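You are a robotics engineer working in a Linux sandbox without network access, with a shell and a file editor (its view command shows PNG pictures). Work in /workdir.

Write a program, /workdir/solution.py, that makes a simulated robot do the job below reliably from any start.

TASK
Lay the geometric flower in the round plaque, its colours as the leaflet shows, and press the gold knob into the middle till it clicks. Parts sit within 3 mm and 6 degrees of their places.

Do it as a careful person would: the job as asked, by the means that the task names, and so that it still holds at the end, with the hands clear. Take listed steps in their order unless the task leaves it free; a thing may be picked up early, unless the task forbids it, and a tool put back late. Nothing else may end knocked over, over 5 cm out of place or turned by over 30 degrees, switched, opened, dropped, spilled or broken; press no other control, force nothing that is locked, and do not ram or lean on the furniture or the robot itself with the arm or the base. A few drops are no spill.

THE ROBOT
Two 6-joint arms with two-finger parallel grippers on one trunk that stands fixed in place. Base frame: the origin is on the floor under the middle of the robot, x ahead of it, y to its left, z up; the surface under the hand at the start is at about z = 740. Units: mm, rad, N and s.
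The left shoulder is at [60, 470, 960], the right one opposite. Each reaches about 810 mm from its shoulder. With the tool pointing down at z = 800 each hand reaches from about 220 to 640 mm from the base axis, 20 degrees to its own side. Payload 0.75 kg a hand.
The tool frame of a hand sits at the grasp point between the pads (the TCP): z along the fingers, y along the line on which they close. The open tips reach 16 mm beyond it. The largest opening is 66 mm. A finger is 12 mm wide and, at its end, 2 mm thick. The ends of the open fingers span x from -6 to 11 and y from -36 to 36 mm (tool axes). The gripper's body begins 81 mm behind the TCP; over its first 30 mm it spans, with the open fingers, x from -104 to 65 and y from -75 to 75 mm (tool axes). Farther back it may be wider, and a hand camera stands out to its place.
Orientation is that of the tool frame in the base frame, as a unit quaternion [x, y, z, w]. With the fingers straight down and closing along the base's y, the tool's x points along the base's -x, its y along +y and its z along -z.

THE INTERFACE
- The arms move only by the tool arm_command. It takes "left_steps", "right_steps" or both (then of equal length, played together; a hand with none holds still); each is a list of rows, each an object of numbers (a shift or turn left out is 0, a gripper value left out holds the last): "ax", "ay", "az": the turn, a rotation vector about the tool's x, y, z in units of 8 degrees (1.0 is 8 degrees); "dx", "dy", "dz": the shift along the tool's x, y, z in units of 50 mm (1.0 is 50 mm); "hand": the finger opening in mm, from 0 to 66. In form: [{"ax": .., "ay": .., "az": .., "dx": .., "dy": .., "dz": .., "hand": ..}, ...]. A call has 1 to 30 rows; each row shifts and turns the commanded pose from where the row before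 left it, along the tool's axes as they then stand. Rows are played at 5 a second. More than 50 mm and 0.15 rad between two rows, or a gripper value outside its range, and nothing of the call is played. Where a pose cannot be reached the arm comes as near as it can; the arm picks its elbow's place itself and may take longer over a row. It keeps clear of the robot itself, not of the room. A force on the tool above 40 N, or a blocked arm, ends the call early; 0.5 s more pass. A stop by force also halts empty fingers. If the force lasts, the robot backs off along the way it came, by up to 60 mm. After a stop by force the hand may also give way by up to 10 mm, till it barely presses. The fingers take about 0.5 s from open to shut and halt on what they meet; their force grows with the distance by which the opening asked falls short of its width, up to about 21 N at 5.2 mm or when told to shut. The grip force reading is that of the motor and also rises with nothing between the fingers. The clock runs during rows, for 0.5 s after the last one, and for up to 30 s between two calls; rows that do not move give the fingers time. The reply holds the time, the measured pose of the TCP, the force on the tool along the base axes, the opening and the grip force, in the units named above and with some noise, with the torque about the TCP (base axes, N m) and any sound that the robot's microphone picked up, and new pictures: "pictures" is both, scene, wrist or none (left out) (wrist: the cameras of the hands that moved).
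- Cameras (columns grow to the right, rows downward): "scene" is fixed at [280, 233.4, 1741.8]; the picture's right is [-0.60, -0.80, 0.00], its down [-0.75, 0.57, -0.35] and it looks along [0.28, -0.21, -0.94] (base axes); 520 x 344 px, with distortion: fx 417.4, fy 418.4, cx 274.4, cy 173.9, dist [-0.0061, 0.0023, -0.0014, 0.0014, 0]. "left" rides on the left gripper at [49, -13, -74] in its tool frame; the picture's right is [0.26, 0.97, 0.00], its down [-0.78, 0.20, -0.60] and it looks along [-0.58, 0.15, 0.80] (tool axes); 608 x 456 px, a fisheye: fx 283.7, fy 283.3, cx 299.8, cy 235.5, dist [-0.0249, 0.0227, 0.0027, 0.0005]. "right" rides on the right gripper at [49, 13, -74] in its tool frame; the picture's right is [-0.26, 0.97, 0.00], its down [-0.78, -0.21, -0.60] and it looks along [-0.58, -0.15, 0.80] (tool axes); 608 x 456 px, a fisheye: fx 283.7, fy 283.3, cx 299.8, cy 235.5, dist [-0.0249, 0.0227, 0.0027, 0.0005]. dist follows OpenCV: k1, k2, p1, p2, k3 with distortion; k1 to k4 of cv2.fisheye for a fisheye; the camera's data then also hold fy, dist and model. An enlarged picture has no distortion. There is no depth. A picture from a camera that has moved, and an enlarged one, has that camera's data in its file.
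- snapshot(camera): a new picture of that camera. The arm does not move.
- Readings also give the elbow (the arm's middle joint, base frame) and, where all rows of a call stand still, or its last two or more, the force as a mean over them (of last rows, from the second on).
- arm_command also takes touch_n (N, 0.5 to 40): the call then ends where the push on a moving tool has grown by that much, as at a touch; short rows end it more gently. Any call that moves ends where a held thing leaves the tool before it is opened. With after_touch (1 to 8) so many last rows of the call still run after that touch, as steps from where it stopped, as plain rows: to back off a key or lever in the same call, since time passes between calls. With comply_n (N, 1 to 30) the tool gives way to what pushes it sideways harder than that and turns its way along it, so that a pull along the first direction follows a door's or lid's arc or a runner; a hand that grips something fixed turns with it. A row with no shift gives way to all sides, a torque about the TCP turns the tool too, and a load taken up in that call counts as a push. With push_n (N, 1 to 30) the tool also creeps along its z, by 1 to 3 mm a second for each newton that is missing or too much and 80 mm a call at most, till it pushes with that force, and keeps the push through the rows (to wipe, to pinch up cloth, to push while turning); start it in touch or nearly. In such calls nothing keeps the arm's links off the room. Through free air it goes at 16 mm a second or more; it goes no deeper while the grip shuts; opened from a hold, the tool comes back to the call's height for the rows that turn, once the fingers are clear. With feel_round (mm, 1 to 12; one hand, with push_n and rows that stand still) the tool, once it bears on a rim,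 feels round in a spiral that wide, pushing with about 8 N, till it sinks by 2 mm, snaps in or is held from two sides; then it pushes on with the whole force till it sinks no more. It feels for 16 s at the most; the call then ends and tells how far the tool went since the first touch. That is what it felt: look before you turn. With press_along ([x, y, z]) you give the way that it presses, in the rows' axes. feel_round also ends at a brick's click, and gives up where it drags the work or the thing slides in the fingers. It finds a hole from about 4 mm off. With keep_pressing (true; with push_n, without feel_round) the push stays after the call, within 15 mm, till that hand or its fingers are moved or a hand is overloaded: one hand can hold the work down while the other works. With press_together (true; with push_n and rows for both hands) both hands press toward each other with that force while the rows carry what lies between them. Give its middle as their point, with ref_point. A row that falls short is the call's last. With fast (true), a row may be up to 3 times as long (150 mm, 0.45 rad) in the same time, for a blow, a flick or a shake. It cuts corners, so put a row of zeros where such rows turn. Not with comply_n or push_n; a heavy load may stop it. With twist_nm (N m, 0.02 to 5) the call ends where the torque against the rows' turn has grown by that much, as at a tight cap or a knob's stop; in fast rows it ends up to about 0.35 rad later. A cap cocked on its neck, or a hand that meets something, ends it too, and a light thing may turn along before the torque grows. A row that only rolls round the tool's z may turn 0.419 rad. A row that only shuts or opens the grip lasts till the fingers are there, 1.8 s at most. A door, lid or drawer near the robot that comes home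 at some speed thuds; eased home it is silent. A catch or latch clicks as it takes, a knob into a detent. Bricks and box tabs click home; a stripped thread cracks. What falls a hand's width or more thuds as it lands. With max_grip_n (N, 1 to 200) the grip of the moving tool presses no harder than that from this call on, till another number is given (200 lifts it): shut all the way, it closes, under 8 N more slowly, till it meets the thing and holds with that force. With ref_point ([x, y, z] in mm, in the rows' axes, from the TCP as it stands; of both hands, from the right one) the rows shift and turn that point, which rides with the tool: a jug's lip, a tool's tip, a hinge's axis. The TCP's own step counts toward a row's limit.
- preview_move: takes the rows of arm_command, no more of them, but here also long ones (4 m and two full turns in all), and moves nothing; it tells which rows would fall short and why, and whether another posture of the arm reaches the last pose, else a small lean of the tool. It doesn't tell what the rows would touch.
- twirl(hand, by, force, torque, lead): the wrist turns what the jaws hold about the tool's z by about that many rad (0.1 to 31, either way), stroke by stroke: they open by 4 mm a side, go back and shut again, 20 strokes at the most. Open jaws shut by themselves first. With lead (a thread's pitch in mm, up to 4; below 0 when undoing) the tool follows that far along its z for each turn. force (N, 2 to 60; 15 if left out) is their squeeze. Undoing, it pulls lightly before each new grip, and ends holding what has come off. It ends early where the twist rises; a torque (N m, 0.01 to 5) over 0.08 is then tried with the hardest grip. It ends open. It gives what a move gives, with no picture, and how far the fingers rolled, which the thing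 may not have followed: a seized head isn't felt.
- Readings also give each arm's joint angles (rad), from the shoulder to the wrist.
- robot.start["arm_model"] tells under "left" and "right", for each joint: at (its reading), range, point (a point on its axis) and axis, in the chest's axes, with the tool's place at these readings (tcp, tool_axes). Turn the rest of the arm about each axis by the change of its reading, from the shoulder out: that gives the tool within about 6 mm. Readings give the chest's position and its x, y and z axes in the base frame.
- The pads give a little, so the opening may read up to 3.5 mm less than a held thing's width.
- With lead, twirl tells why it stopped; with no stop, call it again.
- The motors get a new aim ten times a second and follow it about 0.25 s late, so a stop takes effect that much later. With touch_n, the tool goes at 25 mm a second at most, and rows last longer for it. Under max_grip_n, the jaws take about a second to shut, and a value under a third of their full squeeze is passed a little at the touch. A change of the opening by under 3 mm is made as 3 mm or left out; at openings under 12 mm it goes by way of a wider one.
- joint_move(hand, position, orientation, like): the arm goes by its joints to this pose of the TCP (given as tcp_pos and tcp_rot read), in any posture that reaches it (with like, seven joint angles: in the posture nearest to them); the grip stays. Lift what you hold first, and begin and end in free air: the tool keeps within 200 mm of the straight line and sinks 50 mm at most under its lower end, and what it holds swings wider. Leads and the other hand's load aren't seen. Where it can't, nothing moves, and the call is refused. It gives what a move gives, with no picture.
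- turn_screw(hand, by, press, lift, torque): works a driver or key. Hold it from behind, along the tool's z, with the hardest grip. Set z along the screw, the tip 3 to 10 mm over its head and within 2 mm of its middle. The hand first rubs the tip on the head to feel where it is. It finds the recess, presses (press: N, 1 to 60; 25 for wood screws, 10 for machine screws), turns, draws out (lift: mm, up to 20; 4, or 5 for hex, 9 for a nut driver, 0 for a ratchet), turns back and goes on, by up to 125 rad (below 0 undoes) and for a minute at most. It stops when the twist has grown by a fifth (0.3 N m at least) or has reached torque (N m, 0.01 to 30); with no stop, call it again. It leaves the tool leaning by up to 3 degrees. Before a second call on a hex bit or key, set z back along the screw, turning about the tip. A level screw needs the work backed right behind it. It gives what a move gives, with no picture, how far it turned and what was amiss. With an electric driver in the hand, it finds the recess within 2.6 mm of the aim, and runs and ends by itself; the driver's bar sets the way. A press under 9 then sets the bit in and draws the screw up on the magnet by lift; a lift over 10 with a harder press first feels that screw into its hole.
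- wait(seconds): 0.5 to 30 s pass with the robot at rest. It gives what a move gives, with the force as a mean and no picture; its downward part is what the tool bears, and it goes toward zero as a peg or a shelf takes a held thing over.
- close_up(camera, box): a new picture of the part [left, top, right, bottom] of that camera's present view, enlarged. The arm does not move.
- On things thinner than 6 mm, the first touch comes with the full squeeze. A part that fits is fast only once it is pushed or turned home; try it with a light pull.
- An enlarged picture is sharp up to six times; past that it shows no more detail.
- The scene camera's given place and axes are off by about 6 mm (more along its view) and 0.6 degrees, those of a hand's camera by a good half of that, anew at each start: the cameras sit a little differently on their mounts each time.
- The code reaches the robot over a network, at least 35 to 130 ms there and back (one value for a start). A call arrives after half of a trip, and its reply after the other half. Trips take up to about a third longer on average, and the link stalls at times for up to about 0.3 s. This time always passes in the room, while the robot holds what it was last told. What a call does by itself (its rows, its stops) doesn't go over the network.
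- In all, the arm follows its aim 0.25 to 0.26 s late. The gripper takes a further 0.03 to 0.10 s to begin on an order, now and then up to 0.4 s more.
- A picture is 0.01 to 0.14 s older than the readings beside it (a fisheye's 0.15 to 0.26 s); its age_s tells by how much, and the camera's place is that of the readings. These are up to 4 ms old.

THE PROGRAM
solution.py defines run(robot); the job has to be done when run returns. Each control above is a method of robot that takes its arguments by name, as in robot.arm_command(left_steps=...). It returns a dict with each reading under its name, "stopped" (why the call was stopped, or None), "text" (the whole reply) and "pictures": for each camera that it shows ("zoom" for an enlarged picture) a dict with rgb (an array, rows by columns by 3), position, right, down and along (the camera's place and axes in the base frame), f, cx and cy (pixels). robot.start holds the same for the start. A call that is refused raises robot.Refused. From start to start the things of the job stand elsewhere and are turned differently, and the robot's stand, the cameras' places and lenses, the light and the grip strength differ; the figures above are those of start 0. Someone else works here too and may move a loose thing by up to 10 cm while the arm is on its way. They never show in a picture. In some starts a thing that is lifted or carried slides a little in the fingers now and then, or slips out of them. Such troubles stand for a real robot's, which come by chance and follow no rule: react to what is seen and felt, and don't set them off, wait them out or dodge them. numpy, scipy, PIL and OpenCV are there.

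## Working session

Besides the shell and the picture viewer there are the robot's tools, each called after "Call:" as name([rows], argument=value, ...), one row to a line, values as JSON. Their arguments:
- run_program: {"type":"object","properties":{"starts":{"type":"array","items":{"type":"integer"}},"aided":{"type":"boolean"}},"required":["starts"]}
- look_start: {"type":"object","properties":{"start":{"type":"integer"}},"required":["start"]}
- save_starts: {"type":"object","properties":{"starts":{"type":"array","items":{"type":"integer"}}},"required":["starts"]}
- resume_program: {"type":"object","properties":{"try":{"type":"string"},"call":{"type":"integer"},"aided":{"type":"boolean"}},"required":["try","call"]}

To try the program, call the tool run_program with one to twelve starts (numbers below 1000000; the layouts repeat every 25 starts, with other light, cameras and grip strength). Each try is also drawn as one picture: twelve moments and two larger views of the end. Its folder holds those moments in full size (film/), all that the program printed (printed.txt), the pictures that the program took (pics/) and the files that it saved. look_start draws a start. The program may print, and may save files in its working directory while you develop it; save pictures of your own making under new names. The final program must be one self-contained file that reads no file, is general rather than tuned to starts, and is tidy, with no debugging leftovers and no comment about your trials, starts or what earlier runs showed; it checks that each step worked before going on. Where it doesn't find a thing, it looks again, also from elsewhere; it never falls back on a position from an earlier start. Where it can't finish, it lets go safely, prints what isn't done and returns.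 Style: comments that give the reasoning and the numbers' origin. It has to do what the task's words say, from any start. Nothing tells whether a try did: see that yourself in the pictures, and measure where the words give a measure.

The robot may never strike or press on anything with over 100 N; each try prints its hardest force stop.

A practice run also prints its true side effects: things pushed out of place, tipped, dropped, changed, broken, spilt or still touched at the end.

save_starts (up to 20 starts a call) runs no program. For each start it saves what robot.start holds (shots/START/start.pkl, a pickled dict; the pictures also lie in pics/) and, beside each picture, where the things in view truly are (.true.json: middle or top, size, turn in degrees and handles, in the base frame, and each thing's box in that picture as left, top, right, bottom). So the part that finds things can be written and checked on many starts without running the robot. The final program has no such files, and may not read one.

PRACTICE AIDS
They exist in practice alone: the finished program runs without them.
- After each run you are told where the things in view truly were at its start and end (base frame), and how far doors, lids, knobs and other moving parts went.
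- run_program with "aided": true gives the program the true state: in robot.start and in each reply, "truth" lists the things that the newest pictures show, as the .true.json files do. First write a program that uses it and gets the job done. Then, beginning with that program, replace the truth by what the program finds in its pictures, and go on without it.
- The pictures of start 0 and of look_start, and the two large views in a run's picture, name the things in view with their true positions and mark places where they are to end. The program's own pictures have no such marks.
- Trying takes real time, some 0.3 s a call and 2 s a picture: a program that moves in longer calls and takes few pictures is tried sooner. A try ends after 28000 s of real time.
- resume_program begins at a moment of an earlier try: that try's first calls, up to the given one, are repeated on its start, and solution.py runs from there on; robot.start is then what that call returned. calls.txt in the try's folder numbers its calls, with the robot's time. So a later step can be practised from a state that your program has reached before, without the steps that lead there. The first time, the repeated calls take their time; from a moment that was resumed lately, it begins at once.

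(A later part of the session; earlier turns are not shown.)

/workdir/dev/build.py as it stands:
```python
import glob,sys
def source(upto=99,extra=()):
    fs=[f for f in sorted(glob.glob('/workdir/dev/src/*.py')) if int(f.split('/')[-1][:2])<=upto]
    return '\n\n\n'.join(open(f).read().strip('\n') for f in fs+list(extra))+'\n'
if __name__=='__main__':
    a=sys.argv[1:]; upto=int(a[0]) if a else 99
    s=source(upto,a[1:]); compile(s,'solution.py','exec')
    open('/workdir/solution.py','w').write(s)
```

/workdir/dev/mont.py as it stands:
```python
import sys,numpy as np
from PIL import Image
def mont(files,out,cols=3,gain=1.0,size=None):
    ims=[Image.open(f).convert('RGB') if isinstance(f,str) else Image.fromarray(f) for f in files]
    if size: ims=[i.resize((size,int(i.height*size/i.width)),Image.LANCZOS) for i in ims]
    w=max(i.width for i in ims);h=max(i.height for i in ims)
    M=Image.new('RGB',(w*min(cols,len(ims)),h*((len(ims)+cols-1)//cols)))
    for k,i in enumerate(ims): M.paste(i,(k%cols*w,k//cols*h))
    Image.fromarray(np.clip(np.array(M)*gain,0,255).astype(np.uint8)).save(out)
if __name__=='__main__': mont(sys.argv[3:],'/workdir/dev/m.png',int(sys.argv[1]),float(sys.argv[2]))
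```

```bash
cd /workdir/dev/src; cat 80_lay.py 90_run.py
```

```text
def pick(table, arm, kind, pose, grasp):
    """Take a part and lift it; the arm's load then tells how it sits, as far as the approach does."""
    table.travel(arm, pose @ grasp.approach, 66)
    arm.steer((pose @ grasp.approach).shifted(EZ * 22), step=12)
    seen = table.find(arm.look(), kind, pose, 15)
    if seen is None:
        raise table.miss(kind, pose.p, "is not where it was seen")
    seen = same_turn(kind, seen, pose.yaw)
    target = seen @ grasp.approach
    if abs(wrap(seen.yaw - pose.yaw)) > 0.25:
        raise Trouble(f"a {kind.name} has been turned")
    if not arm.reaches(target, 0.015):
        # Only a changed tilt can cause this, and the tilt is the least certain part of the pose.
        target = Pose(pose.R, seen.p) @ grasp.approach
    arm.steer(target.shifted(EZ * 14), grip=grasp.opening)
    arm.steer(target, step=5)
    note('pick err', f1(arm.pose.p - target.p))
    if np.linalg.norm(arm.pose.p - target.p) > 1.8:
        arm.steer(target, force=NO_FORCE)
        note('pick err', f1(arm.pose.p - target.p))
    if arm.pose.p[2] > target.p[2] + 3.5:
        raise Trouble(f"a finger came down on something beside a {kind.name}")
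    middle = arm.pose.inv()(seen([0, 0, TIP_HEIGHT]))
    arm.set_grip(0)
    note('width', arm.width)
    if not kind.width - 5 < arm.width < (60 if grasp.lengthwise else kind.width + 3):
        raise Trouble(f"the fingers did not close on a {kind.name}")
    R = grasp.hold.R.T
    arm.load = Load(kind, Pose(R, (middle * [1, grasp.lengthwise, 1]) - R @ EZ * TIP_HEIGHT), seen)
    table.lift(arm)


class Load:
    """A part in a hand: its pose in the tool's frame, and where it lay."""

    def __init__(self, kind, pose, origin):
        self.kind, self.pose, self.origin = kind, pose, origin


def is_holding(arm):
    return arm.load is not None and arm.width > 10


def see_load(arm):
    """Measure anew how the part sits: it may have slid."""
    load = arm.load
    if not is_holding(arm):
        raise Trouble(f"a {load.kind.name} slipped out of the fingers")
    picture = arm.look(CLOSE_VIEW)
    pose, share = measure_held(picture, load.kind, load.pose)
    note('held', f1(pose.p), f1((load.pose.inv() @ pose).p), f1(eul(load.pose.inv() @ pose)), f2(share))
    keep('held', pic=picture, name=load.kind.name, expected=load.pose, held=pose, share=share)
    if share > 0.5:
        load.pose = pose


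def insert(table, arm, seat):
    """Bring the held part to the floor of its pocket. Returns whether it went in."""
    def tool(*stage):
        return plaque @ seat.pose(*stage) @ arm.load.pose.inv()

    def part():
        return (plaque @ seat.place).inv() @ arm.pose @ arm.load.pose

    def point():
        return part()([seat.nose * seat.length, 0, 0]) - [seat.nose * seat.length, 0, 0]

    def hover(height, slack):
        for _ in range(4):
            note('hover', f1(point()), f1(eul(part())))
            if apart(arm.pose.p, tool(1, 1, -height).p) < slack:
                return True
            arm.steer(tool(1, 1, -height))
        return apart(arm.pose.p, tool(1, 1, -height).p) < slack + 0.7

    plaque = table.plaque
    table.travel(arm, tool(1, 1, -20))
    see_load(arm)
    plaque = table.see_plaque(arm.look())
    if not hover(18, 4):
        return False
    arm.steer(tool(1, 1, -4))
    see_load(arm)
    plaque = table.see_plaque(arm.look())
    if not hover(4, 1.3):
        return False
    ahead = (plaque @ seat.place).R[:, 0] * seat.nose
    arm.steer(tool(1, 1, min(3.5, seat.tilt * seat.length)), force=NO_FORCE, step=3)
    note('dip  ', f1(point()), f1(eul(part())), f1(arm.force))
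    if point()[2] > -1.2:
        arm.steer(tool(1, 1, 3), force=-1.5 * EZ)
        note('dip  ', f1(point()), f1(eul(part())), f1(arm.force))
    arm.steer(tool(1, 0, 4), force=2.5 * ahead - 1.5 * EZ, step=2)
    note('ahead', f1(point()), f1(eul(part())), f1(arm.force))
    for down in (3, 6):
        arm.steer(tool(0.75, 0, 5), tool(0.5, 0, POCKET_DEPTH), force=2.5 * ahead - down * EZ, step=2)
        note('half ', f1(point()), f1(part().p), f1(eul(part())), f1(arm.force))
        if apart(point(), NO_FORCE) > 3.5:
            return False
        if part().p[2] < -3:
            break
    arm.steer(tool(0.25, 0, POCKET_DEPTH), tool(0, 0, POCKET_DEPTH), force=ahead - 5 * EZ)
    note('level', f1(part().p), f1(eul(part())), f1(arm.force))
    return part().p[2] < -3.5


SPINS = sorted(np.arange(-6, 7) * 0.5, key=abs)


def free_spots(table, arm):
    """Bare places on the table near an arm: first those well off the plaque, which may have been moved."""
    spots = [np.array([x, y * np.sign(arm.shoulder[1]), TABLE_Z]) for x in range(280, 420, 25) for y in range(170, 440, 25)]
    spots = [spot for spot in spots
             if apart(spot, table.plaque.p) > PLAQUE_RADIUS + 60 and apart(spot, arm.shoulder) > 310
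             and np.linalg.norm(table.wood - spot[:2], axis=1).min(initial=99) > 40
             and all(apart(spot, pose.p) > 75 for _, pose in table.loose)]
    return sorted(spots, key=lambda spot: (apart(spot, table.plaque.p) < PLAQUE_RADIUS + 130, apart(spot, arm.pose.p)))


def put_down(table, arm):
    """Lay the held part where the arm can take it with an upright hand, or else where it lay."""
    load, arm.load = arm.load, None
    yaw = (arm.pose @ load.pose).yaw - arm.bearing(arm.pose.p)
    places = (Pose.flat(*spot, yaw + spin + arm.bearing(spot)) for spot in free_spots(table, arm) for spin in SPINS)
    hold = load.pose.inv()
    place = next((p for p in places if arm.reaches(p @ hold, 0.1) and body_is_clear(p @ hold, TABLE_Z + 20)), load.origin)
    note('PUT DOWN', f1(place.p))
    table.travel(arm, place @ hold)
    arm.steer((place @ hold).shifted(EZ * 8))
    arm.steer(place @ hold, force=-2 * EZ, step=4)
    table.let_go(arm)
    table.loose.append((load.kind, place))


def take_askew(table, arm, kind, rough, pictures):
    """Take a part that lies on its side or leans on something, across the narrow way of its patch of colour."""
    floor = table.support(rough.p)
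    patch = find_patch(pictures, kind.colour, np.r_[rough.p[:2], floor + 10], table.known_parts())
    keep('patch', pics=pictures, name=kind.name, rough=rough, patch=patch)
    trouble = table.miss(kind, rough.p, "is not where it was seen")
    if patch is None:
        raise trouble
    middle, yaw, width = patch
    bearing = arm.bearing(middle)
    target = arm.tips_at(np.r_[middle[:2], floor + 9], bearing + wrap(yaw - bearing, math.pi), 0.03)
    note('ASKEW', kind.name, f1(middle), f1(math.degrees(yaw)), f1(width))
    table.travel(arm, target, min(66, width + 22))
    arm.steer(target.shifted(EZ * 32))
    arm.steer(target.shifted(EZ * 16))
    if arm.feel_down(16):
        arm.steer(arm.pose.shifted(EZ * 2), force=NO_FORCE)
    arm.set_grip(0)
    note('width', arm.width)
    arm.load = Load(kind, target.inv() @ Pose.flat(*middle[:2], floor, yaw), rough)
    if not is_holding(arm):
        raise trouble
    arm.steer(raised(arm.pose, CARRY_Z + 10), step=12)


def lay_flat(table, arm):
    """Set such a part down on the bare table, where it can be found again lying flat.

    Held by its faces, it is let go at a lean of 43 degrees: a petal on its side tips over from 34 degrees on.
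    """
    lean = 0.75 if arm.width < PART_HEIGHT + 4 else 0.0

    def is_clear(tool):
        low = [point for point in tool(GRIPPER_BODY) if point[2] < TABLE_Z + 50]
        return (arm.reaches(tool, 0.15) and arm.reaches(raised(tool, CARRY_Z + 10), 0.15)
                and all(apart(point, table.plaque.p) > PLAQUE_RADIUS + 30 for point in low)
                and all(apart(point, pose.p) > 60 for point in low for _, pose in table.loose))

    tools = (Pose(tool_axes(arm.bearing(spot) + spin) @ turn(EX * side * lean), spot + EZ * 8) @ Pose(p=-FINGERTIP)
             for spot in free_spots(table, arm) for spin in SPINS for side in (1, -1))
    tool = next(filter(is_clear, tools), None)
    if tool is None:
        raise Trouble("there is no room to lay a part down")
    note('LAY FLAT', f1(tool(FINGERTIP)), lean, f1(eul(tool)), f1(math.degrees(arm.roll(tool))))
    arm.steer(raised(tool, CARRY_Z + 10), step=30)
    arm.steer(tool.shifted(EZ * 24))
    arm.feel_down(26)
    arm.steer(arm.pose, force=NO_FORCE)
    arm.set_grip(min(66, arm.width + 9))
    arm.load = None
    arm.steer(arm.pose @ Pose(p=-35 * EZ))
    table.stale = True


def check_seat(table, arm, kind, seat):
    """Look at a laid part slantwise and across its length, as that shows an end left on the rim."""
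    place = table.plaque @ seat.place
    yaws = sorted((place.yaw - math.pi / 2, place.yaw + math.pi / 2), key=lambda yaw: abs(wrap(yaw - arm.bearing(place.p))))
    table.travel(arm, arm.tips_at(place.p - 45 * level(yaws[0]) + EZ * (CARRY_Z - PLAQUE_Z), yaws[0], 0.03), 66)
    picture = arm.look()
    place = table.see_plaque(picture) @ seat.place
    # With one side on the hole's rim, the knob leans by 12 degrees or more.
    if not lies_in(picture, kind, place) or kind.round and (place.inv() @ measure_part(picture, kind.sunk, place)[0]).tilt > 0.12:
        raise Trouble(f"a {kind.name} does not lie in its pocket")


def choose_part(table, kind):
    """Take a loose part off the list: one that lies on the plaque first, else the nearest to its arm."""
    def misses(pose):
        return sum(apart(pose.p, place) < 20 for place in table.missed)

    def candidates():
        return [pose for other, pose in table.loose if other is kind]

    if all(misses(pose) > 1 for pose in candidates()):
        for picture in table.lookouts(table.arms):
            spotted = spot_parts(picture, kind.colour, (215, 730), picture.pose.p[1] + np.array([-260, 260]), TABLE_Z + 5)
            table.add_loose([(other, pose) for other, pose, _ in spotted], picture.pose.p)
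            if any(misses(pose) <= 1 for pose in candidates()):
                break
    if not candidates():
        raise Trouble(f"no loose {kind.name} is in sight")
    arm = table.hands[kind]
    rough = min(candidates(), key=lambda pose: (misses(pose), table.support(pose.p) < TABLE_Z + 10, apart(pose.p, arm.shoulder)))
    table.loose = [(other, pose) for other, pose in table.loose if pose is not rough]
    if rough.p[1] * np.sign(arm.shoulder[1]) < -170:
        arm = table.left if arm is table.right else table.right
    return arm, rough


def lay(table, kind):
    """Bring one loose part of a kind into one of its pockets, or else to a place where it can be held better."""
    arm, rough = choose_part(table, kind)
    pockets = sorted(table.open_pockets(kind), key=lambda k: -apart(table.pocket(k).p, arm.shoulder))
    pictures = []
    for aside in (0, 1.3 * np.sign(arm.shoulder[1])):
        table.travel(table.use(arm), arm.reaching(rough.p + EZ * 70, arm.bearing(rough.p) + aside, 0.03), 66)
        pictures.append(arm.look())
        pose = table.find(pictures[-1], kind, rough, 40)
        if pose:
            break
    else:
        take_askew(table, arm, kind, rough, pictures)
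        lay_flat(table, arm)
        return
    plans = []
    # The far pockets leave least choice of grasp, so they get the near parts, which leave most.
    for rank, index in enumerate(pockets):
        seats = all_seats(kind, index)
        grasp, direct, cost = choose_grasp(arm, kind, pose, table.known_parts(), table.plaque, seats)
        covered = any(apart(other.p, table.pocket(index).p) < 35 for _, other in table.loose)
        plans.append((cost + 0.5 * rank + 9 * covered, grasp, direct, seats))
    cost, grasp, direct, seats = min(plans, key=lambda plan: plan[0])
    if grasp is None:
        raise table.miss(kind, rough.p, "lies out of reach")
    note('PLAN', kind.name, 'pocket', seats[0].index, 'direct', direct, 'lengthwise', grasp.lengthwise, f2(grasp.key), 'cost', f1(cost), 'opening', f1(grasp.opening))
    pick(table, arm, kind, pose, grasp)
    seat = best_seat(arm, table.plaque, seats, grasp.hold) if direct else None
    if kind is KNOB:
        table.clicks_before_knob = table.link.clicks
    if not (seat and any(insert(table, arm, seat) for _ in range(3))):
        put_down(table, arm)
        return
    table.let_go(arm)
    if not (kind is KNOB and table.clicked):
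        check_seat(table, arm, kind, seat)
    table.seated.add(seat.index)


KNOB_TOP = 21.0 - POCKET_DEPTH


def press_knob(table):
    """Press on the seated knob with closed fingertips, harder and harder, till it clicks. True if it has."""
    if table.clicked:
        return True
    arm = table.use(min(table.arms, key=lambda arm: (arm in table.parked, apart(table.plaque.p, arm.shoulder))))
    table.travel(arm, arm.tips_at(table.plaque.p + EZ * 50, None, 0.1), 66)
    dome = arm.tips_at(table.see_plaque(arm.look())(EZ * KNOB_TOP), None, 0.1)
    arm.steer(dome.shifted(EZ * 12), grip=0)
    for _ in range(3):
        arm.steer(dome.shifted(EZ * 5))
        if apart(arm.pose.p, dome.p) < 1.5:
            break
    arm.steer(dome, force=-3 * EZ, step=3)
    note('dome', f1(arm.pose.p - dome.p), f1(arm.force))
    touch = arm.pose
    # The robot stops by itself at 40 N. Fingers that sink by 8 mm have slid off the dome.
    for force in range(8, 44, 5):
        arm.steer(touch, force=-force * EZ)
        note('press', force, f1(arm.pose.p - dome.p), f1(arm.force), table.link.clicks)
        if table.clicked or arm.pose.p[2] < touch.p[2] - 8:
            break
    table.let_go(arm)
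    table.stale = True
    return table.clicked
def free_hands(table):
    """Lay down what a hand still holds, and bring the fingers clear of the work."""
    for arm in table.arms:
        if is_holding(arm):
            put_down(table, arm)
        elif arm not in table.parked:
            table.let_go(arm)


def persist(table, tries, step, *arguments):
    """Repeat a step till it says that it is done. After any trouble, free the hands and look afresh."""
    reason = "a step did not come to its end"
    for _ in range(tries):
        try:
            if table.stale:
                free_hands(table)
                table.survey()
            if step(table, *arguments):
                return
        except Trouble as trouble:
            print("Looking again:", trouble)
            note('TROUBLE', trouble)
            reason, table.stale = str(trouble), True
    raise Trouble(reason)


def read_leaflet(table):
    """Learn which colour belongs in which pocket. The plaque looks the same after a sixth of a turn."""
    def pictures():
        yield table.scene.look(leaflet_plane(y)(lifted(np.array([(-190, -340), (-190, 60), (60, 60), (60, -340)]))))
        yield table.scene.look()
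        yield from table.lookouts(table.arms)

    y = table.plaque.p[1]
    for picture in pictures():
        flower = read_flower(picture, y)
        if flower:
            yaw, table.pattern = flower
            table.plaque = nearest_turn(table.plaque, yaw)
            table.hands = {kind: arm_for(table, kind) for kind in KINDS}
            return True
    raise Trouble("the leaflet cannot be read")


def calibrate_arm(table, arm):
    calibrate(table.use(arm), table.plaque)
    return True


def lay_next(table, kinds):
    """Lay one more part, in the leaflet's order. True when none is left."""
    kind = next((kind for kind in kinds if table.open_pockets(kind)), None)
    if kind is None:
        return True
    if draw_in(table):
        lay(table, kind)
    return False


def make_flower(table):
    persist(table, 4, read_leaflet)
    for arm in table.arms:
        persist(table, 4, calibrate_arm, arm)
    table.stale = True
    persist(table, 45, lay_next, KINDS[:4])
    # Each look from above checks all pockets again; what has come out is laid anew.
    table.stale = True
    persist(table, 14, lay_next, KINDS)
    persist(table, 4, press_knob)
    persist(table, 8, lay_next, KINDS)


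def run(robot):
    table = Table(robot)
    try:
        make_flower(table)
    except Trouble as trouble:
        print("Giving up:", trouble)
    table.stale = True
    try:
        persist(table, 4, push_back if table.home else lambda table: True)
    except Trouble as trouble:
        print("The plaque could not be put back:", trouble)
    missing = [kind.name for kind in KINDS for _ in table.open_pockets(kind)]
    if not table.pattern or missing:
        print("Not laid:", ", ".join(missing) or "all parts")
    if not table.clicked:
        print("The knob has not clicked.")
    elif not missing:
        print("The flower is laid and the knob has clicked.")
```

View /workdir/dev/m.png

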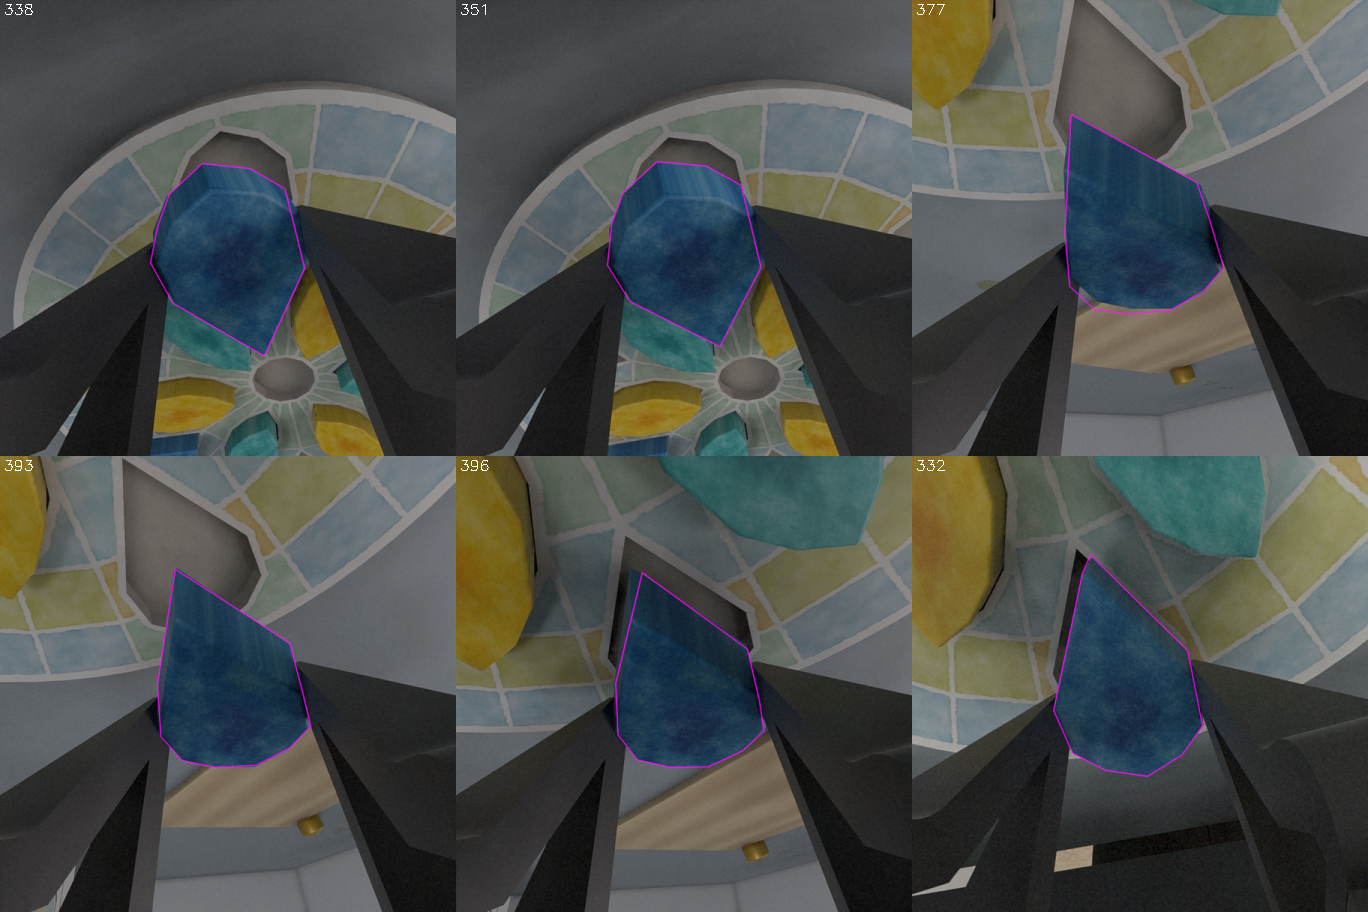

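```bash
cd /workdir; ls runs | tail -8; ls runs/022_start9; awk '$1>=325 && $1<=420' runs/022_start9/notes.txt | cut -c1-200; cat dev/k9.py; cat dev/S.py
```

```text
020_start3
020_start4
020_start8
021_start3
022_start10
022_start3
022_start4
022_start9
calls.txt
film
film.png
log.pkl
notes.txt
pics
printed.txt
solution.py
326 plaque 0 362 [-0.8, 0.3, 0.1] [0.1, 0.0, 0.1]
326 seated blue petal [-0.8, 0.6, -1.2] -0.8 0.83 aside 0.9
326 DRAW [361.8, 4.6, 762.0] 28.6 goal [362.0, 5.0, 762.0] 29.5
328    fits ([-0.2, -0.2, 0.0], [-2.4, 2.4, -0.1], 0.99) 0.98
328 find blue petal [595.9, -179.6, 743.9] [0.0, 0.0, 133.1] 0.98
328 PLAN blue petal pocket 8 direct True lengthwise False [3.14, 0.07] cost 1.7 opening 51.9
332    fits ([0.1, 0.0, 0.2], [0.1, -0.8, -0.0], 1.0) 1.0
332 find blue petal [595.2, -181.3, 744.3] [0.0, -0.0, 133.3] 1.0
334 pick err [-0.4, -0.7, -1.1]
335 width 35.7
338    fits ([0.4, -0.1, 0.6], [-0.0, -1.4, -0.1], 0.71) 0.64
338 held [0.5, -0.4, 22.4] [-0.1, 0.4, 1.4] [0.2, -0.1, 3.1] 0.64
339 plaque 0 232 [0.1, 1.1, 1.0] [-0.0, -0.0, -0.1]
339 hover [1.8, -0.2, 28.3] [0.2, -5.8, 3.4]
341    fits ([0.3, -0.0, 0.4], [-0.0, -0.8, -0.0], 0.76) 0.69
341 held [0.9, -0.4, 21.9] [0.4, 0.0, 0.4] [-0.0, -0.9, 0.1] 0.76
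342 plaque 0 200 [0.0, 0.2, 0.6] [0.1, -0.0, 0.0]
342 hover [1.2, -0.4, 6.9] [-0.0, -6.6, -0.0]
343 hover [2.2, -0.0, 4.4] [-0.0, -6.1, -0.0]
344 hover [3.6, -0.3, 4.1] [-0.1, -6.4, -0.1]
345 dip   [3.6, 0.6, -2.7] [-0.0, -6.4, -0.3] [1.1, 0.7, 1.0]
346 ahead [1.7, -0.7, -4.7] [0.3, -6.1, 0.9] [-3.9, -3.8, 2.0]
347 half  [-0.0, -1.0, -4.9] [-0.1, -0.5, -3.1] [-0.0, -2.9, 0.8] [0.6, 7.9, -1.4]
348 level [0.0, -0.6, -3.1] [0.1, -0.3, 0.6] [1.4, 4.7, 2.2]
351    fits ([1.3, 0.1, 1.5], [-0.2, -5.3, 1.2], 0.74) 0.55
351 held [2.0, -0.2, 22.2] [1.0, -0.3, -0.4] [-0.3, -5.4, -0.1] 0.74
352 plaque 0 225 [0.1, -0.1, 1.0] [0.0, -0.0, -0.0]
352 hover [4.8, -0.1, 24.0] [-0.3, -11.7, -0.0]
354    fits ([-0.1, 0.0, -0.1], [0.0, 0.3, 0.1], 0.67) 0.7
354 held [2.1, -0.3, 22.2] [0.1, 0.0, -0.0] [0.0, 0.0, 0.1] 0.7
355 plaque 0 185 [-0.1, 0.2, 1.0] [0.0, -0.0, 0.0]
355 hover [4.8, 0.2, 4.7] [0.1, -6.4, 0.3]
356 dip   [3.4, -0.2, -2.9] [-0.1, -6.1, -0.3] [0.2, 0.5, 0.4]
357 ahead [1.5, 0.1, -4.3] [0.1, -6.1, 0.3] [-3.9, -3.9, 1.2]
358 half  [-0.9, -0.5, -5.2] [-1.0, -0.2, -3.4] [0.1, -2.9, 0.5] [0.3, 7.1, -2.4]
359 level [-0.4, -0.2, -5.2] [-0.1, -0.1, 0.3] [1.5, 6.0, -1.1]
364 plaque 0 344 [-0.7, -0.2, 0.1] [0.2, -0.0, 0.0]
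364 seated blue petal [-0.0, 0.3, 0.3] -0.1 0.93 aside 0.2
364 DRAW [361.2, 5.8, 762.0] 28.5 goal [362.0, 5.0, 762.0] 29.5
366    fits ([0.5, 0.1, 2.0], [-7.7, -4.9, -0.2], 0.97) 0.58
366 find blue petal [663.2, -332.5, 742.9] [-7.7, -4.9, 103.5] 0.97
366    fits ([0.5, 0.1, 2.0], [-7.7, -4.9, -0.2], 0.96) 0.58
366 find blue petal [663.2, -332.5, 742.9] [-7.7, -4.9, 103.5] 0.96
366    fits ([0.5, 0.1, 2.0], [-7.7, -4.9, -0.2], 0.97) 0.58
366 find blue petal [663.2, -332.5, 742.9] [-7.7, -4.9, 103.5] 0.97
366    fits ([0.5, 0.1, 2.0], [-7.7, -4.9, -0.2], 0.98) 0.58
366 find blue petal [663.2, -332.5, 742.9] [-7.7, -4.9, 103.5] 0.98
366 PLAN blue petal pocket 6 direct True lengthwise False [0.0, -0.42] cost 1.5 opening 53.7
370    fits ([4.1, -1.0, -3.1], [-0.7, -7.6, 2.4], 0.92) 0.69
370 find blue petal [660.6, -332.3, 743.2] [-0.7, -7.6, 104.4] 0.92
370    fits ([4.1, -1.0, -3.1], [-0.7, -7.6, 2.4], 0.92) 0.69
370 find blue petal [660.6, -332.3, 743.2] [-0.7, -7.6, 104.4] 0.92
370    fits ([4.1, -1.0, -3.1], [-0.7, -7.6, 2.4], 0.92) 0.68
370 find blue petal [660.6, -332.3, 743.2] [-0.7, -7.7, 104.4] 0.92
370    fits ([4.1, -1.0, -3.1], [-0.7, -7.6, 2.4], 0.92) 0.69
370 find blue petal [660.6, -332.3, 743.2] [-0.7, -7.6, 104.4] 0.92
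372 pick err [2.5, 1.1, 2.8]
373 pick err [-2.7, 0.3, -2.7]
374 width 36.7
377    fits ([0.2, -0.1, -0.1], [-0.2, -0.8, 0.2], 0.51) 0.51
377 held [3.8, 0.2, 18.5] [-2.0, 0.2, 3.5] [-3.0, 0.1, 6.8] 0.51
378 plaque 0 199 [1.0, -0.4, 0.4] [0.0, -0.0, -0.0]
378 hover [2.6, -3.0, 30.6] [-4.6, -5.7, 7.5]
380    fits ([-1.5, 0.7, 0.7], [-0.0, 2.0, 0.7], 0.49) 0.51
380 held [3.9, 0.4, 18.3] [-0.2, 0.2, 0.2] [-0.2, -0.0, 0.5] 0.51
381 plaque 0 176 [0.1, 0.1, 0.2] [0.0, -0.1, 0.0]
381 hover [3.8, -4.3, 4.4] [-0.5, -6.3, 0.5]
382 hover [4.5, -3.3, 4.3] [-0.1, -6.6, -0.1]
383 hover [3.9, -1.4, 4.0] [0.1, -6.2, -0.3]
384 hover [4.0, -0.9, 4.0] [0.0, -6.3, -0.0]
385 dip   [4.1, -0.5, -0.8] [-0.2, -6.4, 0.1] [-1.7, -4.5, 4.8]
386 dip   [5.0, -0.3, -1.2] [-0.1, -6.7, 0.1] [-2.5, -3.7, 4.2]
387 ahead [-0.3, 0.5, -3.8] [-0.3, -6.3, 0.0] [5.1, 6.9, -2.8]
388 half  [-1.0, -0.5, -4.0] [-1.1, -0.0, -2.0] [-0.5, -3.1, 0.9] [-4.1, -7.2, 8.2]
389 half  [-1.0, -0.7, -4.1] [-1.0, -0.1, -2.3] [-0.8, -3.0, 0.9] [-4.8, -6.8, 10.6]
390 level [-0.7, -0.1, -2.6] [-0.8, 0.5, 1.2] [-7.5, -13.5, 13.6]
393    fits ([0.9, -0.3, -0.6], [-0.3, -2.3, 0.1], 0.78) 0.8
393 held [2.5, 0.7, 21.1] [2.5, 0.1, -2.0] [1.7, -0.2, -3.8] 0.8
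394 plaque 0 200 [0.2, -0.2, 0.3] [0.0, -0.2, -0.1]
394 hover [6.7, 4.8, 27.7] [2.4, -6.2, -3.9]
396    fits ([0.6, -0.1, -0.4], [0.1, -0.6, -0.2], 0.58) 0.57
396 held [1.0, 0.6, 22.7] [2.1, -0.2, -0.9] [1.2, -0.0, -2.8] 0.57
397 plaque 0 187 [-0.2, 0.0, 0.3] [0.0, -0.1, 0.0]
397 hover [6.0, 1.1, 1.7] [1.5, -6.2, -2.7]
398 hover [4.4, -0.0, 4.9] [-0.1, -6.6, -0.2]
399 dip   [4.0, 1.0, -4.7] [0.1, -6.2, -0.1] [-2.8, -3.8, 0.6]
400 ahead [1.0, 1.6, -3.3] [0.3, -6.3, -0.3] [5.6, 11.3, -3.8]
401 half  [1.0, 1.7, -3.9] [0.9, 1.5, -1.6] [0.2, -3.7, -0.4] [-1.3, -0.9, 6.2]
402 half  [1.2, 1.3, -4.8] [1.2, 1.2, -2.6] [0.1, -3.5, -0.1] [0.2, 2.6, 7.2]
403 level [1.4, 1.0, -5.1] [0.1, -0.3, -0.1] [-1.5, -2.2, 6.9]
408 plaque 0 339 [0.5, -0.2, 0.9] [-0.1, -0.1, -0.1]
408 seated blue petal [-0.4, -0.4, -1.1] 0.7 0.83 aside 0.7
408 DRAW [362.8, 5.2, 762.0] 28.4 goal [362.0, 5.0, 762.0] 29.5
410    fits ([0.1, -0.1, 0.0], [-0.4, -0.9, 0.1], 0.96) 0.97
410 find green petal [528.3, -261.5, 743.5] [-0.0, -0.0, -168.1] 0.97
410 PLAN green petal pocket 11 direct True lengthwise False [3.14, -0.35] cost 0.7 opening 51.9
413    fits ([-0.1, -0.1, -0.0], [-0.4, 0.5, 0.1], 0.97) 0.97
413 find green petal [529.2, -261.3, 744.9] [-0.0, 0.0, -167.9] 0.97
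415 pick err [-2.3, -1.8, -2.2]
416 pick err [0.1, -1.0, -3.3]
417 width 34.7
420    fits ([-0.1, -0.0, -0.0], [-0.0, 1.0, 0.0], 1.0) 0.98
420 held [-3.0, 0.6, 22.5] [-0.4, -0.6, -0.8] [-0.1, 0.2, 0.3] 0.98
from S import *
ims=[]
for run,ns in [('022_start9',(338,351,377,393,396)),('022_start3',(332,))]:
    for e in load(run):
        if e['tag']=='held' and e['n'] in ns:
            pic=e['pic']; im=overlay(pic,KN[e['name']],pic.pose.inv()@pic.tool@e['held']); im=cv2.resize(np.uint8(255*(im/255.)**0.7),(456,456),interpolation=cv2.INTER_AREA); cv2.putText(im,str(e['n']),(3,14),0,0.5,(255,255,255),1); ims.append(im)
        if run=='022_start3' and e['tag']=='steer' and 333<=e['n']<=337: print(e['n'],f1(e['goal'].p),'err',f1(e['read'].p-e['goal'].p),'aim',f1(e['aim'].p-e['goal'].p),f1(e['F']),f1(e['stretch']),f1(eul(e['goal'])),f2(np.degrees(e['sag'])))
Image.fromarray(np.vstack([np.hstack(ims[:3]),np.hstack(ims[3:])])).save('m.png')
import build as _b, pickle, json, time, glob, sys
from PIL import Image
from mont import mont
_s=_b.source(); open('/workdir/dev/_all.py','w').write(_s)
exec(compile(_s,'/workdir/dev/_all.py','exec'))
def note(*a): pass
def keep(*a,**k): pass
def f1(v): return np.round(np.asarray(v, float), 1).tolist()
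def f2(v): return np.round(np.asarray(v, float), 2).tolist()
np.set_printoptions(precision=2,suppress=True,linewidth=200)
def eul(P): return np.degrees(Rotation.from_matrix(P.R).as_euler('xyz'))
def unplain(v):
    if isinstance(v,tuple) and len(v) and isinstance(v[0],str) and v[0]=='Pose': return Pose(v[1],v[2])
    if isinstance(v,tuple) and len(v) and isinstance(v[0],str) and v[0]=='Picture':
        p=Picture.__new__(Picture); p.__dict__.update({k:unplain(x) for k,x in v[1].items()}); return p
    if isinstance(v,list): return [unplain(x) for x in v]
    if isinstance(v,dict): return {k:unplain(x) for k,x in v.items()}
    return v
def load(run): return unplain(pickle.load(open(f'/workdir/runs/{run}/log.pkl','rb')))
def truth_of(n):
    out={}
    for c in ('scene','left','right'):
        t=json.load(open(f'/workdir/shots/{n}/pics/000_{c}.true.json')); t=t['things'] if isinstance(t,dict) else t
        for x in t: out[(x['name'],tuple(x['centre']))]=x
    return list(out.values())
def overlay(pic,kind,pose,im=None,col=(255,0,255),up=1):
    im=(pic.rgb.copy() if up==1 else cv2.resize(pic.rgb,None,fx=up,fy=up,interpolation=cv2.INTER_CUBIC)) if im is None else im
    c=kind.silhouette(pose.inv().p); pts=np.vstack([np.linspace(a,b,5) for a,b in zip(c,np.roll(c,-1,0))])
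    uv=(pic.pixels(pose(pts))+.5)*up-.5; cv2.polylines(im,[np.int32(uv*16)],True,col,1,cv2.LINE_AA,4); return im
KN={k.name:k for k in KINDS}
def pic_file(path, white=None):
    d=json.load(open(path[:-4]+'.json')); d['rgb']=np.array(Image.open(path).convert('RGB')); return Picture(d,white)
```

```bash
cd /workdir; awk '$1>=310 && $1<=420' runs/022_start3/notes.txt | cut -c1-200; cat dev/summ.py
```

```text
310 pick err [1.9, -0.5, 0.8]
311 width 35.0
312 PUT DOWN [380.0, -320.0, 740.0]
318 DRAW [359.1, -14.0, 762.0] 30.8 goal [362.0, -15.0, 762.0] 29.9
320    fits ([-0.1, 0.0, 1.1], [-3.9, 2.2, 0.1], 1.0) 0.98
320 find blue petal [382.7, -318.0, 737.4] [-0.0, 0.0, 131.6] 0.98
320 PLAN blue petal pocket 8 direct True lengthwise False [0.0, 0.0] cost 0.0 opening 51.9
323    fits ([0.7, 0.0, -0.1], [-0.6, -4.7, 0.0], 1.0) 0.94
323 find blue petal [381.5, -317.5, 738.8] [-0.0, -0.0, 132.3] 0.94
325 pick err [-0.9, 0.7, -0.3]
326 width 35.0
329    fits ([0.4, 0.0, -0.2], [-0.0, -2.1, 0.1], 0.94) 0.91
329 held [-0.7, -0.4, 24.0] [1.9, -0.4, 0.3] [0.0, -0.1, -0.4] 0.91
330 plaque 0 230 [-0.6, 1.6, -0.0] [0.1, 0.1, -0.0]
330 hover [4.0, 3.6, 25.1] [1.0, -5.5, -0.8]
332    fits ([0.4, 0.0, -0.3], [0.0, -2.1, 0.0], 0.92) 0.89
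332 held [-0.7, -0.4, 24.0] [-0.0, -0.0, -0.1] [0.0, -0.1, 0.1] 0.89
333 plaque 0 183 [0.3, 0.2, 0.1] [0.1, 0.1, -0.0]
333 hover [2.4, 2.4, 1.2] [0.7, -6.2, -0.2]
334 hover [3.0, 0.4, 2.0] [0.4, -6.4, -0.0]
335 dip   [3.3, 0.8, -2.6] [-0.3, -5.9, -0.2] [0.4, 1.0, -0.1]
336 ahead [-10.6, 4.6, -1.4] [-0.1, -5.6, -0.8] [-1.5, -5.4, 1.4]
337 half  [-10.7, 3.0, -1.8] [-10.7, 2.9, -0.4] [-0.3, -2.2, -0.2] [1.8, 4.9, -1.4]
340    fits ([-0.5, -0.0, 0.4], [0.0, 2.4, -0.2], 0.91) 0.92
340 held [-0.7, -0.4, 24.5] [0.0, 0.0, -0.4] [-0.0, 0.1, 0.6] 0.92
341 plaque 0 235 [-0.1, -0.2, 0.3] [0.0, 0.0, 0.0]
341 hover [4.0, 0.4, 28.2] [-0.0, -5.7, 0.6]
343    fits ([-0.5, -0.0, 0.4], [0.0, 2.6, -0.2], 0.91) 0.91
343 held [-0.6, -0.3, 24.4] [-0.1, 0.1, 0.1] [-0.0, 0.1, 0.1] 0.91
344 plaque 0 184 [-0.0, 0.2, 0.1] [0.0, 0.1, 0.0]
344 hover [4.1, -0.4, 4.2] [0.0, -6.1, 0.3]
345 dip   [4.0, 0.0, -3.4] [0.0, -6.4, -0.1] [-0.5, -0.3, 1.9]
346 ahead [-9.6, 3.5, -3.9] [0.1, -6.0, -0.6] [-2.4, -4.4, 1.7]
347 half  [-13.9, 4.9, -2.2] [-13.9, 4.4, -0.7] [-0.2, -2.4, -0.8] [1.8, 2.2, 2.6]
350    fits ([-0.6, -0.0, 0.4], [0.1, 2.9, -0.3], 0.91) 0.92
350 held [-0.7, -0.3, 24.4] [0.1, 0.0, -0.0] [-0.0, 0.1, 0.2] 0.92
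351 plaque 0 231 [0.1, 0.1, 0.2] [0.1, 0.1, -0.0]
351 hover [5.9, -0.7, 26.1] [-0.4, -6.0, 0.3]
353    fits ([-0.7, -0.0, 0.5], [0.1, 3.3, -0.3], 0.91) 0.9
353 held [-0.6, -0.3, 24.5] [-0.1, 0.0, -0.1] [-0.0, 0.1, -0.0] 0.9
354 plaque 0 184 [0.1, -0.2, 0.2] [0.1, 0.1, -0.0]
354 hover [2.7, -0.3, 4.3] [-0.1, -6.2, -0.3]
355 dip   [3.6, -0.1, -2.9] [0.0, -6.3, -0.1] [-0.2, -1.5, -0.1]
356 ahead [-10.5, 2.8, -2.8] [0.4, -5.8, -0.7] [-2.3, -4.1, 0.5]
357 half  [-13.4, 4.4, -2.5] [-13.4, 3.8, -1.0] [0.0, -2.4, -0.9] [2.1, 3.4, 1.1]
357 PUT DOWN [305.0, -270.0, 740.0]
364 DRAW [358.9, -12.4, 762.0] 30.8 goal [362.0, -15.0, 762.0] 29.9
366    fits ([-0.1, -0.3, 0.2], [-2.8, 2.6, 0.3], 1.0) 0.99
366 find blue petal [305.7, -272.9, 738.4] [-0.0, 0.0, 153.2] 0.99
366 PLAN blue petal pocket 8 direct True lengthwise False [0.0, 0.0] cost 0.0 opening 51.9
369    fits ([0.4, -0.1, 0.0], [-1.1, -3.3, -0.1], 0.97) 0.96
369 find blue petal [304.3, -272.2, 738.7] [-0.0, -0.0, 154.2] 0.96
371 pick err [-1.0, -0.4, 0.0]
372 width 35.0
375    fits ([0.3, 0.0, -0.2], [-0.0, -1.9, 0.1], 0.91) 0.92
375 held [-0.7, -0.4, 23.8] [1.5, -0.4, 0.7] [0.0, -0.1, -0.2] 0.92
376 plaque 0 232 [0.0, 0.3, 0.1] [0.1, 0.1, -0.0]
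376 hover [5.8, -0.2, 23.4] [0.6, -5.7, -0.4]
378    fits ([0.3, 0.0, -0.2], [-0.0, -1.6, 0.1], 0.92) 0.92
378 held [-0.5, -0.4, 23.7] [-0.2, 0.0, 0.1] [0.0, -0.1, -0.1] 0.92
379 plaque 0 182 [-0.3, -0.1, -0.3] [0.1, 0.1, 0.0]
379 hover [1.8, 1.5, 3.4] [0.5, -6.2, -0.4]
380 hover [3.1, 0.0, 4.2] [0.0, -6.3, 0.0]
381 dip   [3.1, 0.0, -5.0] [0.0, -6.3, 0.0] [0.1, 0.0, 1.3]
382 ahead [1.2, -0.5, -6.4] [0.0, -6.1, 0.4] [-3.7, -1.2, 1.5]
383 half  [0.4, -0.5, -6.4] [0.3, -0.4, -4.7] [0.1, -2.8, 0.3] [-0.8, 6.9, -0.5]
384 level [0.6, -0.4, -6.1] [-0.3, 0.0, 0.2] [0.7, 7.4, 0.1]
389 plaque 0 346 [0.2, -0.8, 0.1] [0.0, -0.1, -0.0]
389 seated blue petal [-0.5, -0.4, -1.2] 0.5 0.92 aside 0.6
389 DRAW [358.9, -13.1, 762.0] 30.8 goal [362.0, -15.0, 762.0] 29.9
391    fits ([1.8, 1.3, 3.9], [-2.3, -8.8, 3.5], 0.75) 0.52
391 find green petal [438.2, -373.8, 741.6] [-2.3, -8.8, 93.7] 0.75
391    fits ([2.1, 2.0, 4.3], [4.5, -12.5, 3.5], 0.68) 0.52
391 find green petal [437.5, -373.5, 742.1] [4.5, -12.5, 93.7] 0.68
391    fits ([2.0, 1.5, 3.9], [0.8, -10.3, 3.5], 0.7) 0.52
391 find green petal [438.0, -373.7, 741.6] [0.8, -10.3, 93.6] 0.7
391    fits ([2.2, 2.1, 4.4], [4.9, -12.6, 3.6], 0.69) 0.52
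391 find green petal [437.4, -373.5, 742.1] [4.9, -12.6, 93.7] 0.69
391 PLAN green petal pocket 11 direct True lengthwise False [0.0, -0.14] cost 0.1 opening 51.9
394    fits ([0.2, -3.1, -0.7], [-15.3, -12.3, -4.2], 0.91) 0.47
394 find green petal [437.9, -372.1, 743.9] [-15.3, -12.3, 98.7] 0.91
394    fits ([0.1, -3.1, -0.6], [-15.3, -12.3, -4.3], 0.91) 0.49
394 find green petal [437.9, -372.1, 743.9] [-15.3, -12.3, 98.7] 0.91
394    fits ([2.2, -2.5, -2.2], [-9.1, -15.5, -0.6], 0.59) 0.49
394 find green petal [436.8, -370.3, 742.3] [-9.1, -15.5, 102.4] 0.59
394    fits ([1.6, -2.4, -0.7], [-10.8, -21.4, -0.8], 0.67) 0.49
394 find green petal [436.9, -370.9, 743.9] [-10.8, -21.4, 102.2] 0.67
396 pick err [-2.6, -0.1, -0.3]
397 pick err [1.2, 0.4, -0.3]
398 width 35.0
401    fits ([-0.8, 0.2, 0.8], [0.1, 4.6, -0.8], 0.89) 0.79
401 held [0.5, -0.3, 23.8] [0.9, -0.3, 0.5] [0.1, 4.7, -0.8] 0.89
402 plaque 0 173 [1.8, 0.3, -0.2] [-0.1, -0.1, 0.1]
402 hover [6.0, -2.8, 27.6] [-0.1, -1.6, -0.7]
403 hover [4.8, 0.1, 18.6] [-0.0, -6.4, -0.2]
405    fits ([0.6, -0.0, -0.5], [-0.1, -1.9, 0.3], 0.73) 0.73
405 held [1.2, -0.2, 23.1] [-0.8, 0.1, 0.6] [-0.2, -0.1, 1.0] 0.73
406 plaque 0 172 [-0.2, -0.1, -0.3] [-0.1, -0.1, 0.0]
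406 hover [2.7, -2.1, 3.4] [-0.4, -6.5, 1.4]
407 hover [5.2, -0.3, 4.2] [0.0, -6.3, -0.1]
408 dip   [5.4, 0.6, -4.4] [0.2, -6.5, -0.2] [-3.2, -2.3, 2.3]
409 ahead [0.3, 0.6, -4.5] [-0.0, -5.8, -0.2] [3.9, 2.7, -2.2]
410 half  [0.3, 0.5, -6.1] [0.2, 0.7, -4.5] [-0.1, -2.6, 0.3] [-2.4, -8.5, 4.7]
411 level [0.4, 0.7, -5.6] [-0.1, 0.1, 0.1] [-4.1, -6.7, 6.7]
416 plaque 0 303 [0.2, -0.2, 0.2] [0.0, -0.0, -0.1]
416 seated green petal [-0.2, -0.6, 0.7] -0.0 0.89 aside 0.2
416 DRAW [360.7, -13.2, 762.0] 30.8 goal [362.0, -15.0, 762.0] 29.9
418    fits ([-0.1, -0.3, 0.6], [-1.7, -1.6, -0.2], 0.94) 0.97
418 find green petal [509.4, -268.1, 744.3] [-0.0, -0.0, 18.1] 0.97
418 PLAN green petal pocket 7 direct True lengthwise False [0.0, -0.14] cost 0.1 opening 51.9
import sys,glob,re
for d in sorted(glob.glob(f'/workdir/runs/{sys.argv[1]}_start*')):
    L=open(d+'/notes.txt').read().split('\n')
    c=lambda w:sum(w in l for l in L)
    print(d[-11:],'plans',c(' PLAN '),'level',c(' level '),'dips',sum(' dip ' in l and ' dip ' not in p for p,l in zip(L,L[1:])),'putdown',c('PUT DOWN'),'askew',c('ASKEW'),'draw',c(' fingers ')//2, 'press',[l.split()[2] for l in L if ' press ' in l][-1:])
    for l in L:
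        if 'TROUBLE' in l or ' TEXT ' in l and 'snap' not in l: print('    ',l[:150])
```

```bash
cd /workdir; for d in runs/02[0-2]_start*; do echo $d; grep -E ' (dip|ahead|level) ' $d/notes.txt | python3 -c "
import sys,re
out=[];cur=''
for l in sys.stdin:
    t=l.split()[1]; v=[float(x) for x in re.findall(r'-?\d+\.\d',l)]
    if t=='dip': cur+=f' d{v[2]:.1f}'
    elif t=='ahead': cur+=f' a{v[0]:.1f}/{v[2]:.1f}'
    else: out.append(cur+f' L{v[2]:.1f}'); cur=''
print(' |'.join(out))
"; done; cat dev/ed.py
```

```text
runs/020_start10
 d-2.2 a1.0/-4.2 L-5.2 | d-3.4 a0.6/-6.4 L-6.5 | d-3.5 a-0.1/-5.5 L-6.2 | d-4.8 a0.3/-6.5 L-5.8 | d-2.2 a0.2/-5.8 L-6.6 | d-2.5 a0.6/-4.2 L-6.5 | d-2.0 a0.8/-4.9 L-6.5 | d-4.1 a0.3/-5.5 L-6.5 | d-4.5 a-0.6/-4.4 L-5.7 | d-4.7 a-0.1/-5.0 L-6.6 | d-6.1 a0.2/-5.9 L-6.8 | d-5.1 a0.7/-6.1 L-6.5 | d-0.3 d-3.6 a-1.9/-2.9 L-4.5 | d-1.8 a1.6/-4.9 d-1.1 d-3.9 a1.9/-4.7 d-3.1 d-2.3 a-1.8/-4.6 d-2.7 a-4.8/-6.5 d-2.9 a1.6/-4.0 L-4.9 | d-1.8 a1.3/-4.6 L-4.0
runs/020_start3
 d-5.4 a1.1/-7.1 L-7.5 | d-4.2 a0.6/-4.5 L-7.4 | d-3.8 a0.2/-5.5 L-6.3 | d-1.8 a0.4/-4.2 L-7.0 | d-3.7 a0.9/-4.7 L-7.2 | d-2.4 a0.8/-5.4 L-6.4 | d-4.9 a0.6/-5.8 L-6.0
runs/020_start4
 d-4.8 a0.8/-6.0 L-5.5 | d-6.0 a0.7/-7.2 L-6.9 | d-4.2 a0.0/-7.3 L-6.1 | d-3.5 a0.4/-6.0 L-6.1 | d-3.2 a0.4/-4.7 L-6.7 | d-2.0 a-0.4/-2.4 L-6.4 | d-4.6 a-0.2/-5.6 L-5.1 | d-3.0 a0.0/-5.5 L-5.9 | d-4.4 a0.7/-5.0 L-5.2 | d-3.1 a0.9/-6.4 L-6.3 | d-2.9 a-0.7/-3.9 L-6.4 | d-3.8 a0.3/-5.6 L-5.6 | d-1.6 a-0.6/-3.8 L-2.9 | d-3.8 a-1.8/-4.6 L-3.4 | d-2.7 a-0.4/-4.6 L-3.2 | d-2.3 a1.0/-2.0 L-3.2 | d-1.4 a2.4/-1.4 L-0.6 | d-1.4 a2.8/-1.5 L-0.6 | d-3.9 a-1.9/-4.9 L-5.2 | d-2.1 a0.3/-2.8 L-4.8
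runs/020_start8
 d-6.5 a0.3/-6.8 L-6.3 | d-2.4 a-1.4/-2.3 L-5.6 | d-4.5 a-2.0/-5.5 L-6.0 | d-5.7 a0.8/-7.5 L-6.8 | d-4.1 a-0.4/-3.3 L-6.4 | d-3.0 a-0.7/-4.1 L-7.3 | d-3.5 a0.1/-6.9 L-6.2 | d-1.2 d-2.7 a-0.8/-3.0 L-6.8 | d-4.3 a-1.0/-5.5 L-6.5 | d-1.5 a-0.4/-3.3 L-5.9 | d-3.7 a-0.5/-6.0 L-6.8 | d-1.8 a-1.4/-3.2 L-4.9 | d-3.1 a-1.4/-5.1 L-6.1
runs/021_start3

runs/022_start10
 d-3.9 a0.4/-6.5 L-6.3 | d-3.9 a0.6/-5.8 L-6.1 | d-3.4 a-0.5/-5.1 L-6.2 | d-3.4 a0.2/-5.8 L-5.7 | d-3.4 a-0.0/-5.4 L-6.5 | d-2.7 a0.6/-3.6 L-6.3 | d-2.5 a0.8/-5.3 L-6.5 | d-2.2 a-1.1/-3.8 L-2.9 | d-4.9 a0.6/-6.1 L-5.7 | d-6.8 a0.2/-6.2 L-6.2 | d-2.9 a-1.8/-5.3 L-6.3 | d-4.7 a-0.2/-5.6 L-6.1 | d-1.1 d-2.1 a-0.7/-3.6 L-5.1 | d-1.9 a1.9/-3.9 L-5.2
runs/022_start3
 d-3.2 a2.0/-3.0 L-7.3 | d-2.5 a0.7/-6.5 L-6.8 | d-4.5 a0.6/-5.2 L-6.5 | d-3.0 a0.4/-5.2 L-6.6 | d-4.1 a0.6/-4.8 L-7.2 | d-3.8 a0.4/-5.7 L-6.9 | d-7.1 a0.5/-5.0 L-7.2 | d-4.6 a-2.5/-4.2 L-6.0 | d-2.6 a-10.6/-1.4 d-3.4 a-9.6/-3.9 d-2.9 a-10.5/-2.8 d-5.0 a1.2/-6.4 L-6.1 | d-4.4 a0.3/-4.5 L-5.6 | d-2.9 a1.3/-4.0 L-5.8 | d-3.2 a-2.5/-4.0 L-6.6 | d-3.1 a1.7/-3.9 L-6.4
runs/022_start4
 d-3.9 a0.6/-5.3 L-5.5 | d-4.1 a0.4/-5.1 L-6.8 | d-2.8 a-0.3/-5.8 L-7.2 | d-5.4 a0.4/-6.3 L-7.2 | d-3.9 a-0.6/-6.0 L-7.0 | d-3.2 a0.3/-3.8 L-6.6 | d-4.7 a-0.3/-5.6 L-5.5 | d-3.7 a0.2/-6.5 L-6.2 | d-3.1 a0.6/-5.4 L-6.3 | d-3.2 a0.0/-4.5 L-5.1 | d-2.8 a0.2/-4.1 L-6.3 | d-3.2 a0.9/-4.7 L-6.1 | d-1.9 a-0.5/-4.9 L-5.1
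runs/022_start9
 d-2.4 a0.7/-4.4 L-6.4 | d-4.2 a-0.1/-5.5 L-6.4 | d-2.9 a0.3/-2.8 L-6.4 | d-3.4 a0.2/-6.4 L-6.8 | d-4.5 a1.1/-5.7 L-7.0 | d-2.8 a0.4/-4.9 L-6.5 | d-3.1 a-0.2/-4.6 L-3.0 | d-4.8 a-0.3/-4.7 L-2.8 | d-4.1 a-1.1/-4.8 d-4.0 a-0.3/-5.1 L-6.5 | d-2.7 a1.7/-4.7 L-3.1 | d-2.9 a1.5/-4.3 L-5.2 | d-0.8 d-1.2 a-0.3/-3.8 L-2.6 | d-4.7 a1.0/-3.3 L-5.1 | d-1.9 a-1.0/-4.4 L-6.9 | d-3.4 a0.4/-4.6 L-6.0 | d-3.2 a-1.4/-3.4 L-7.5 | d-1.5 a2.0/-1.9 L-5.0
def sub(f, a, b):
    p='/workdir/dev/src/'+f; s=open(p).read(); assert s.count(a)==1,(f,s.count(a),a); open(p,'w').write(s.replace(a,b))grep: runs/021_start3/notes.txt: No such file or directory
```

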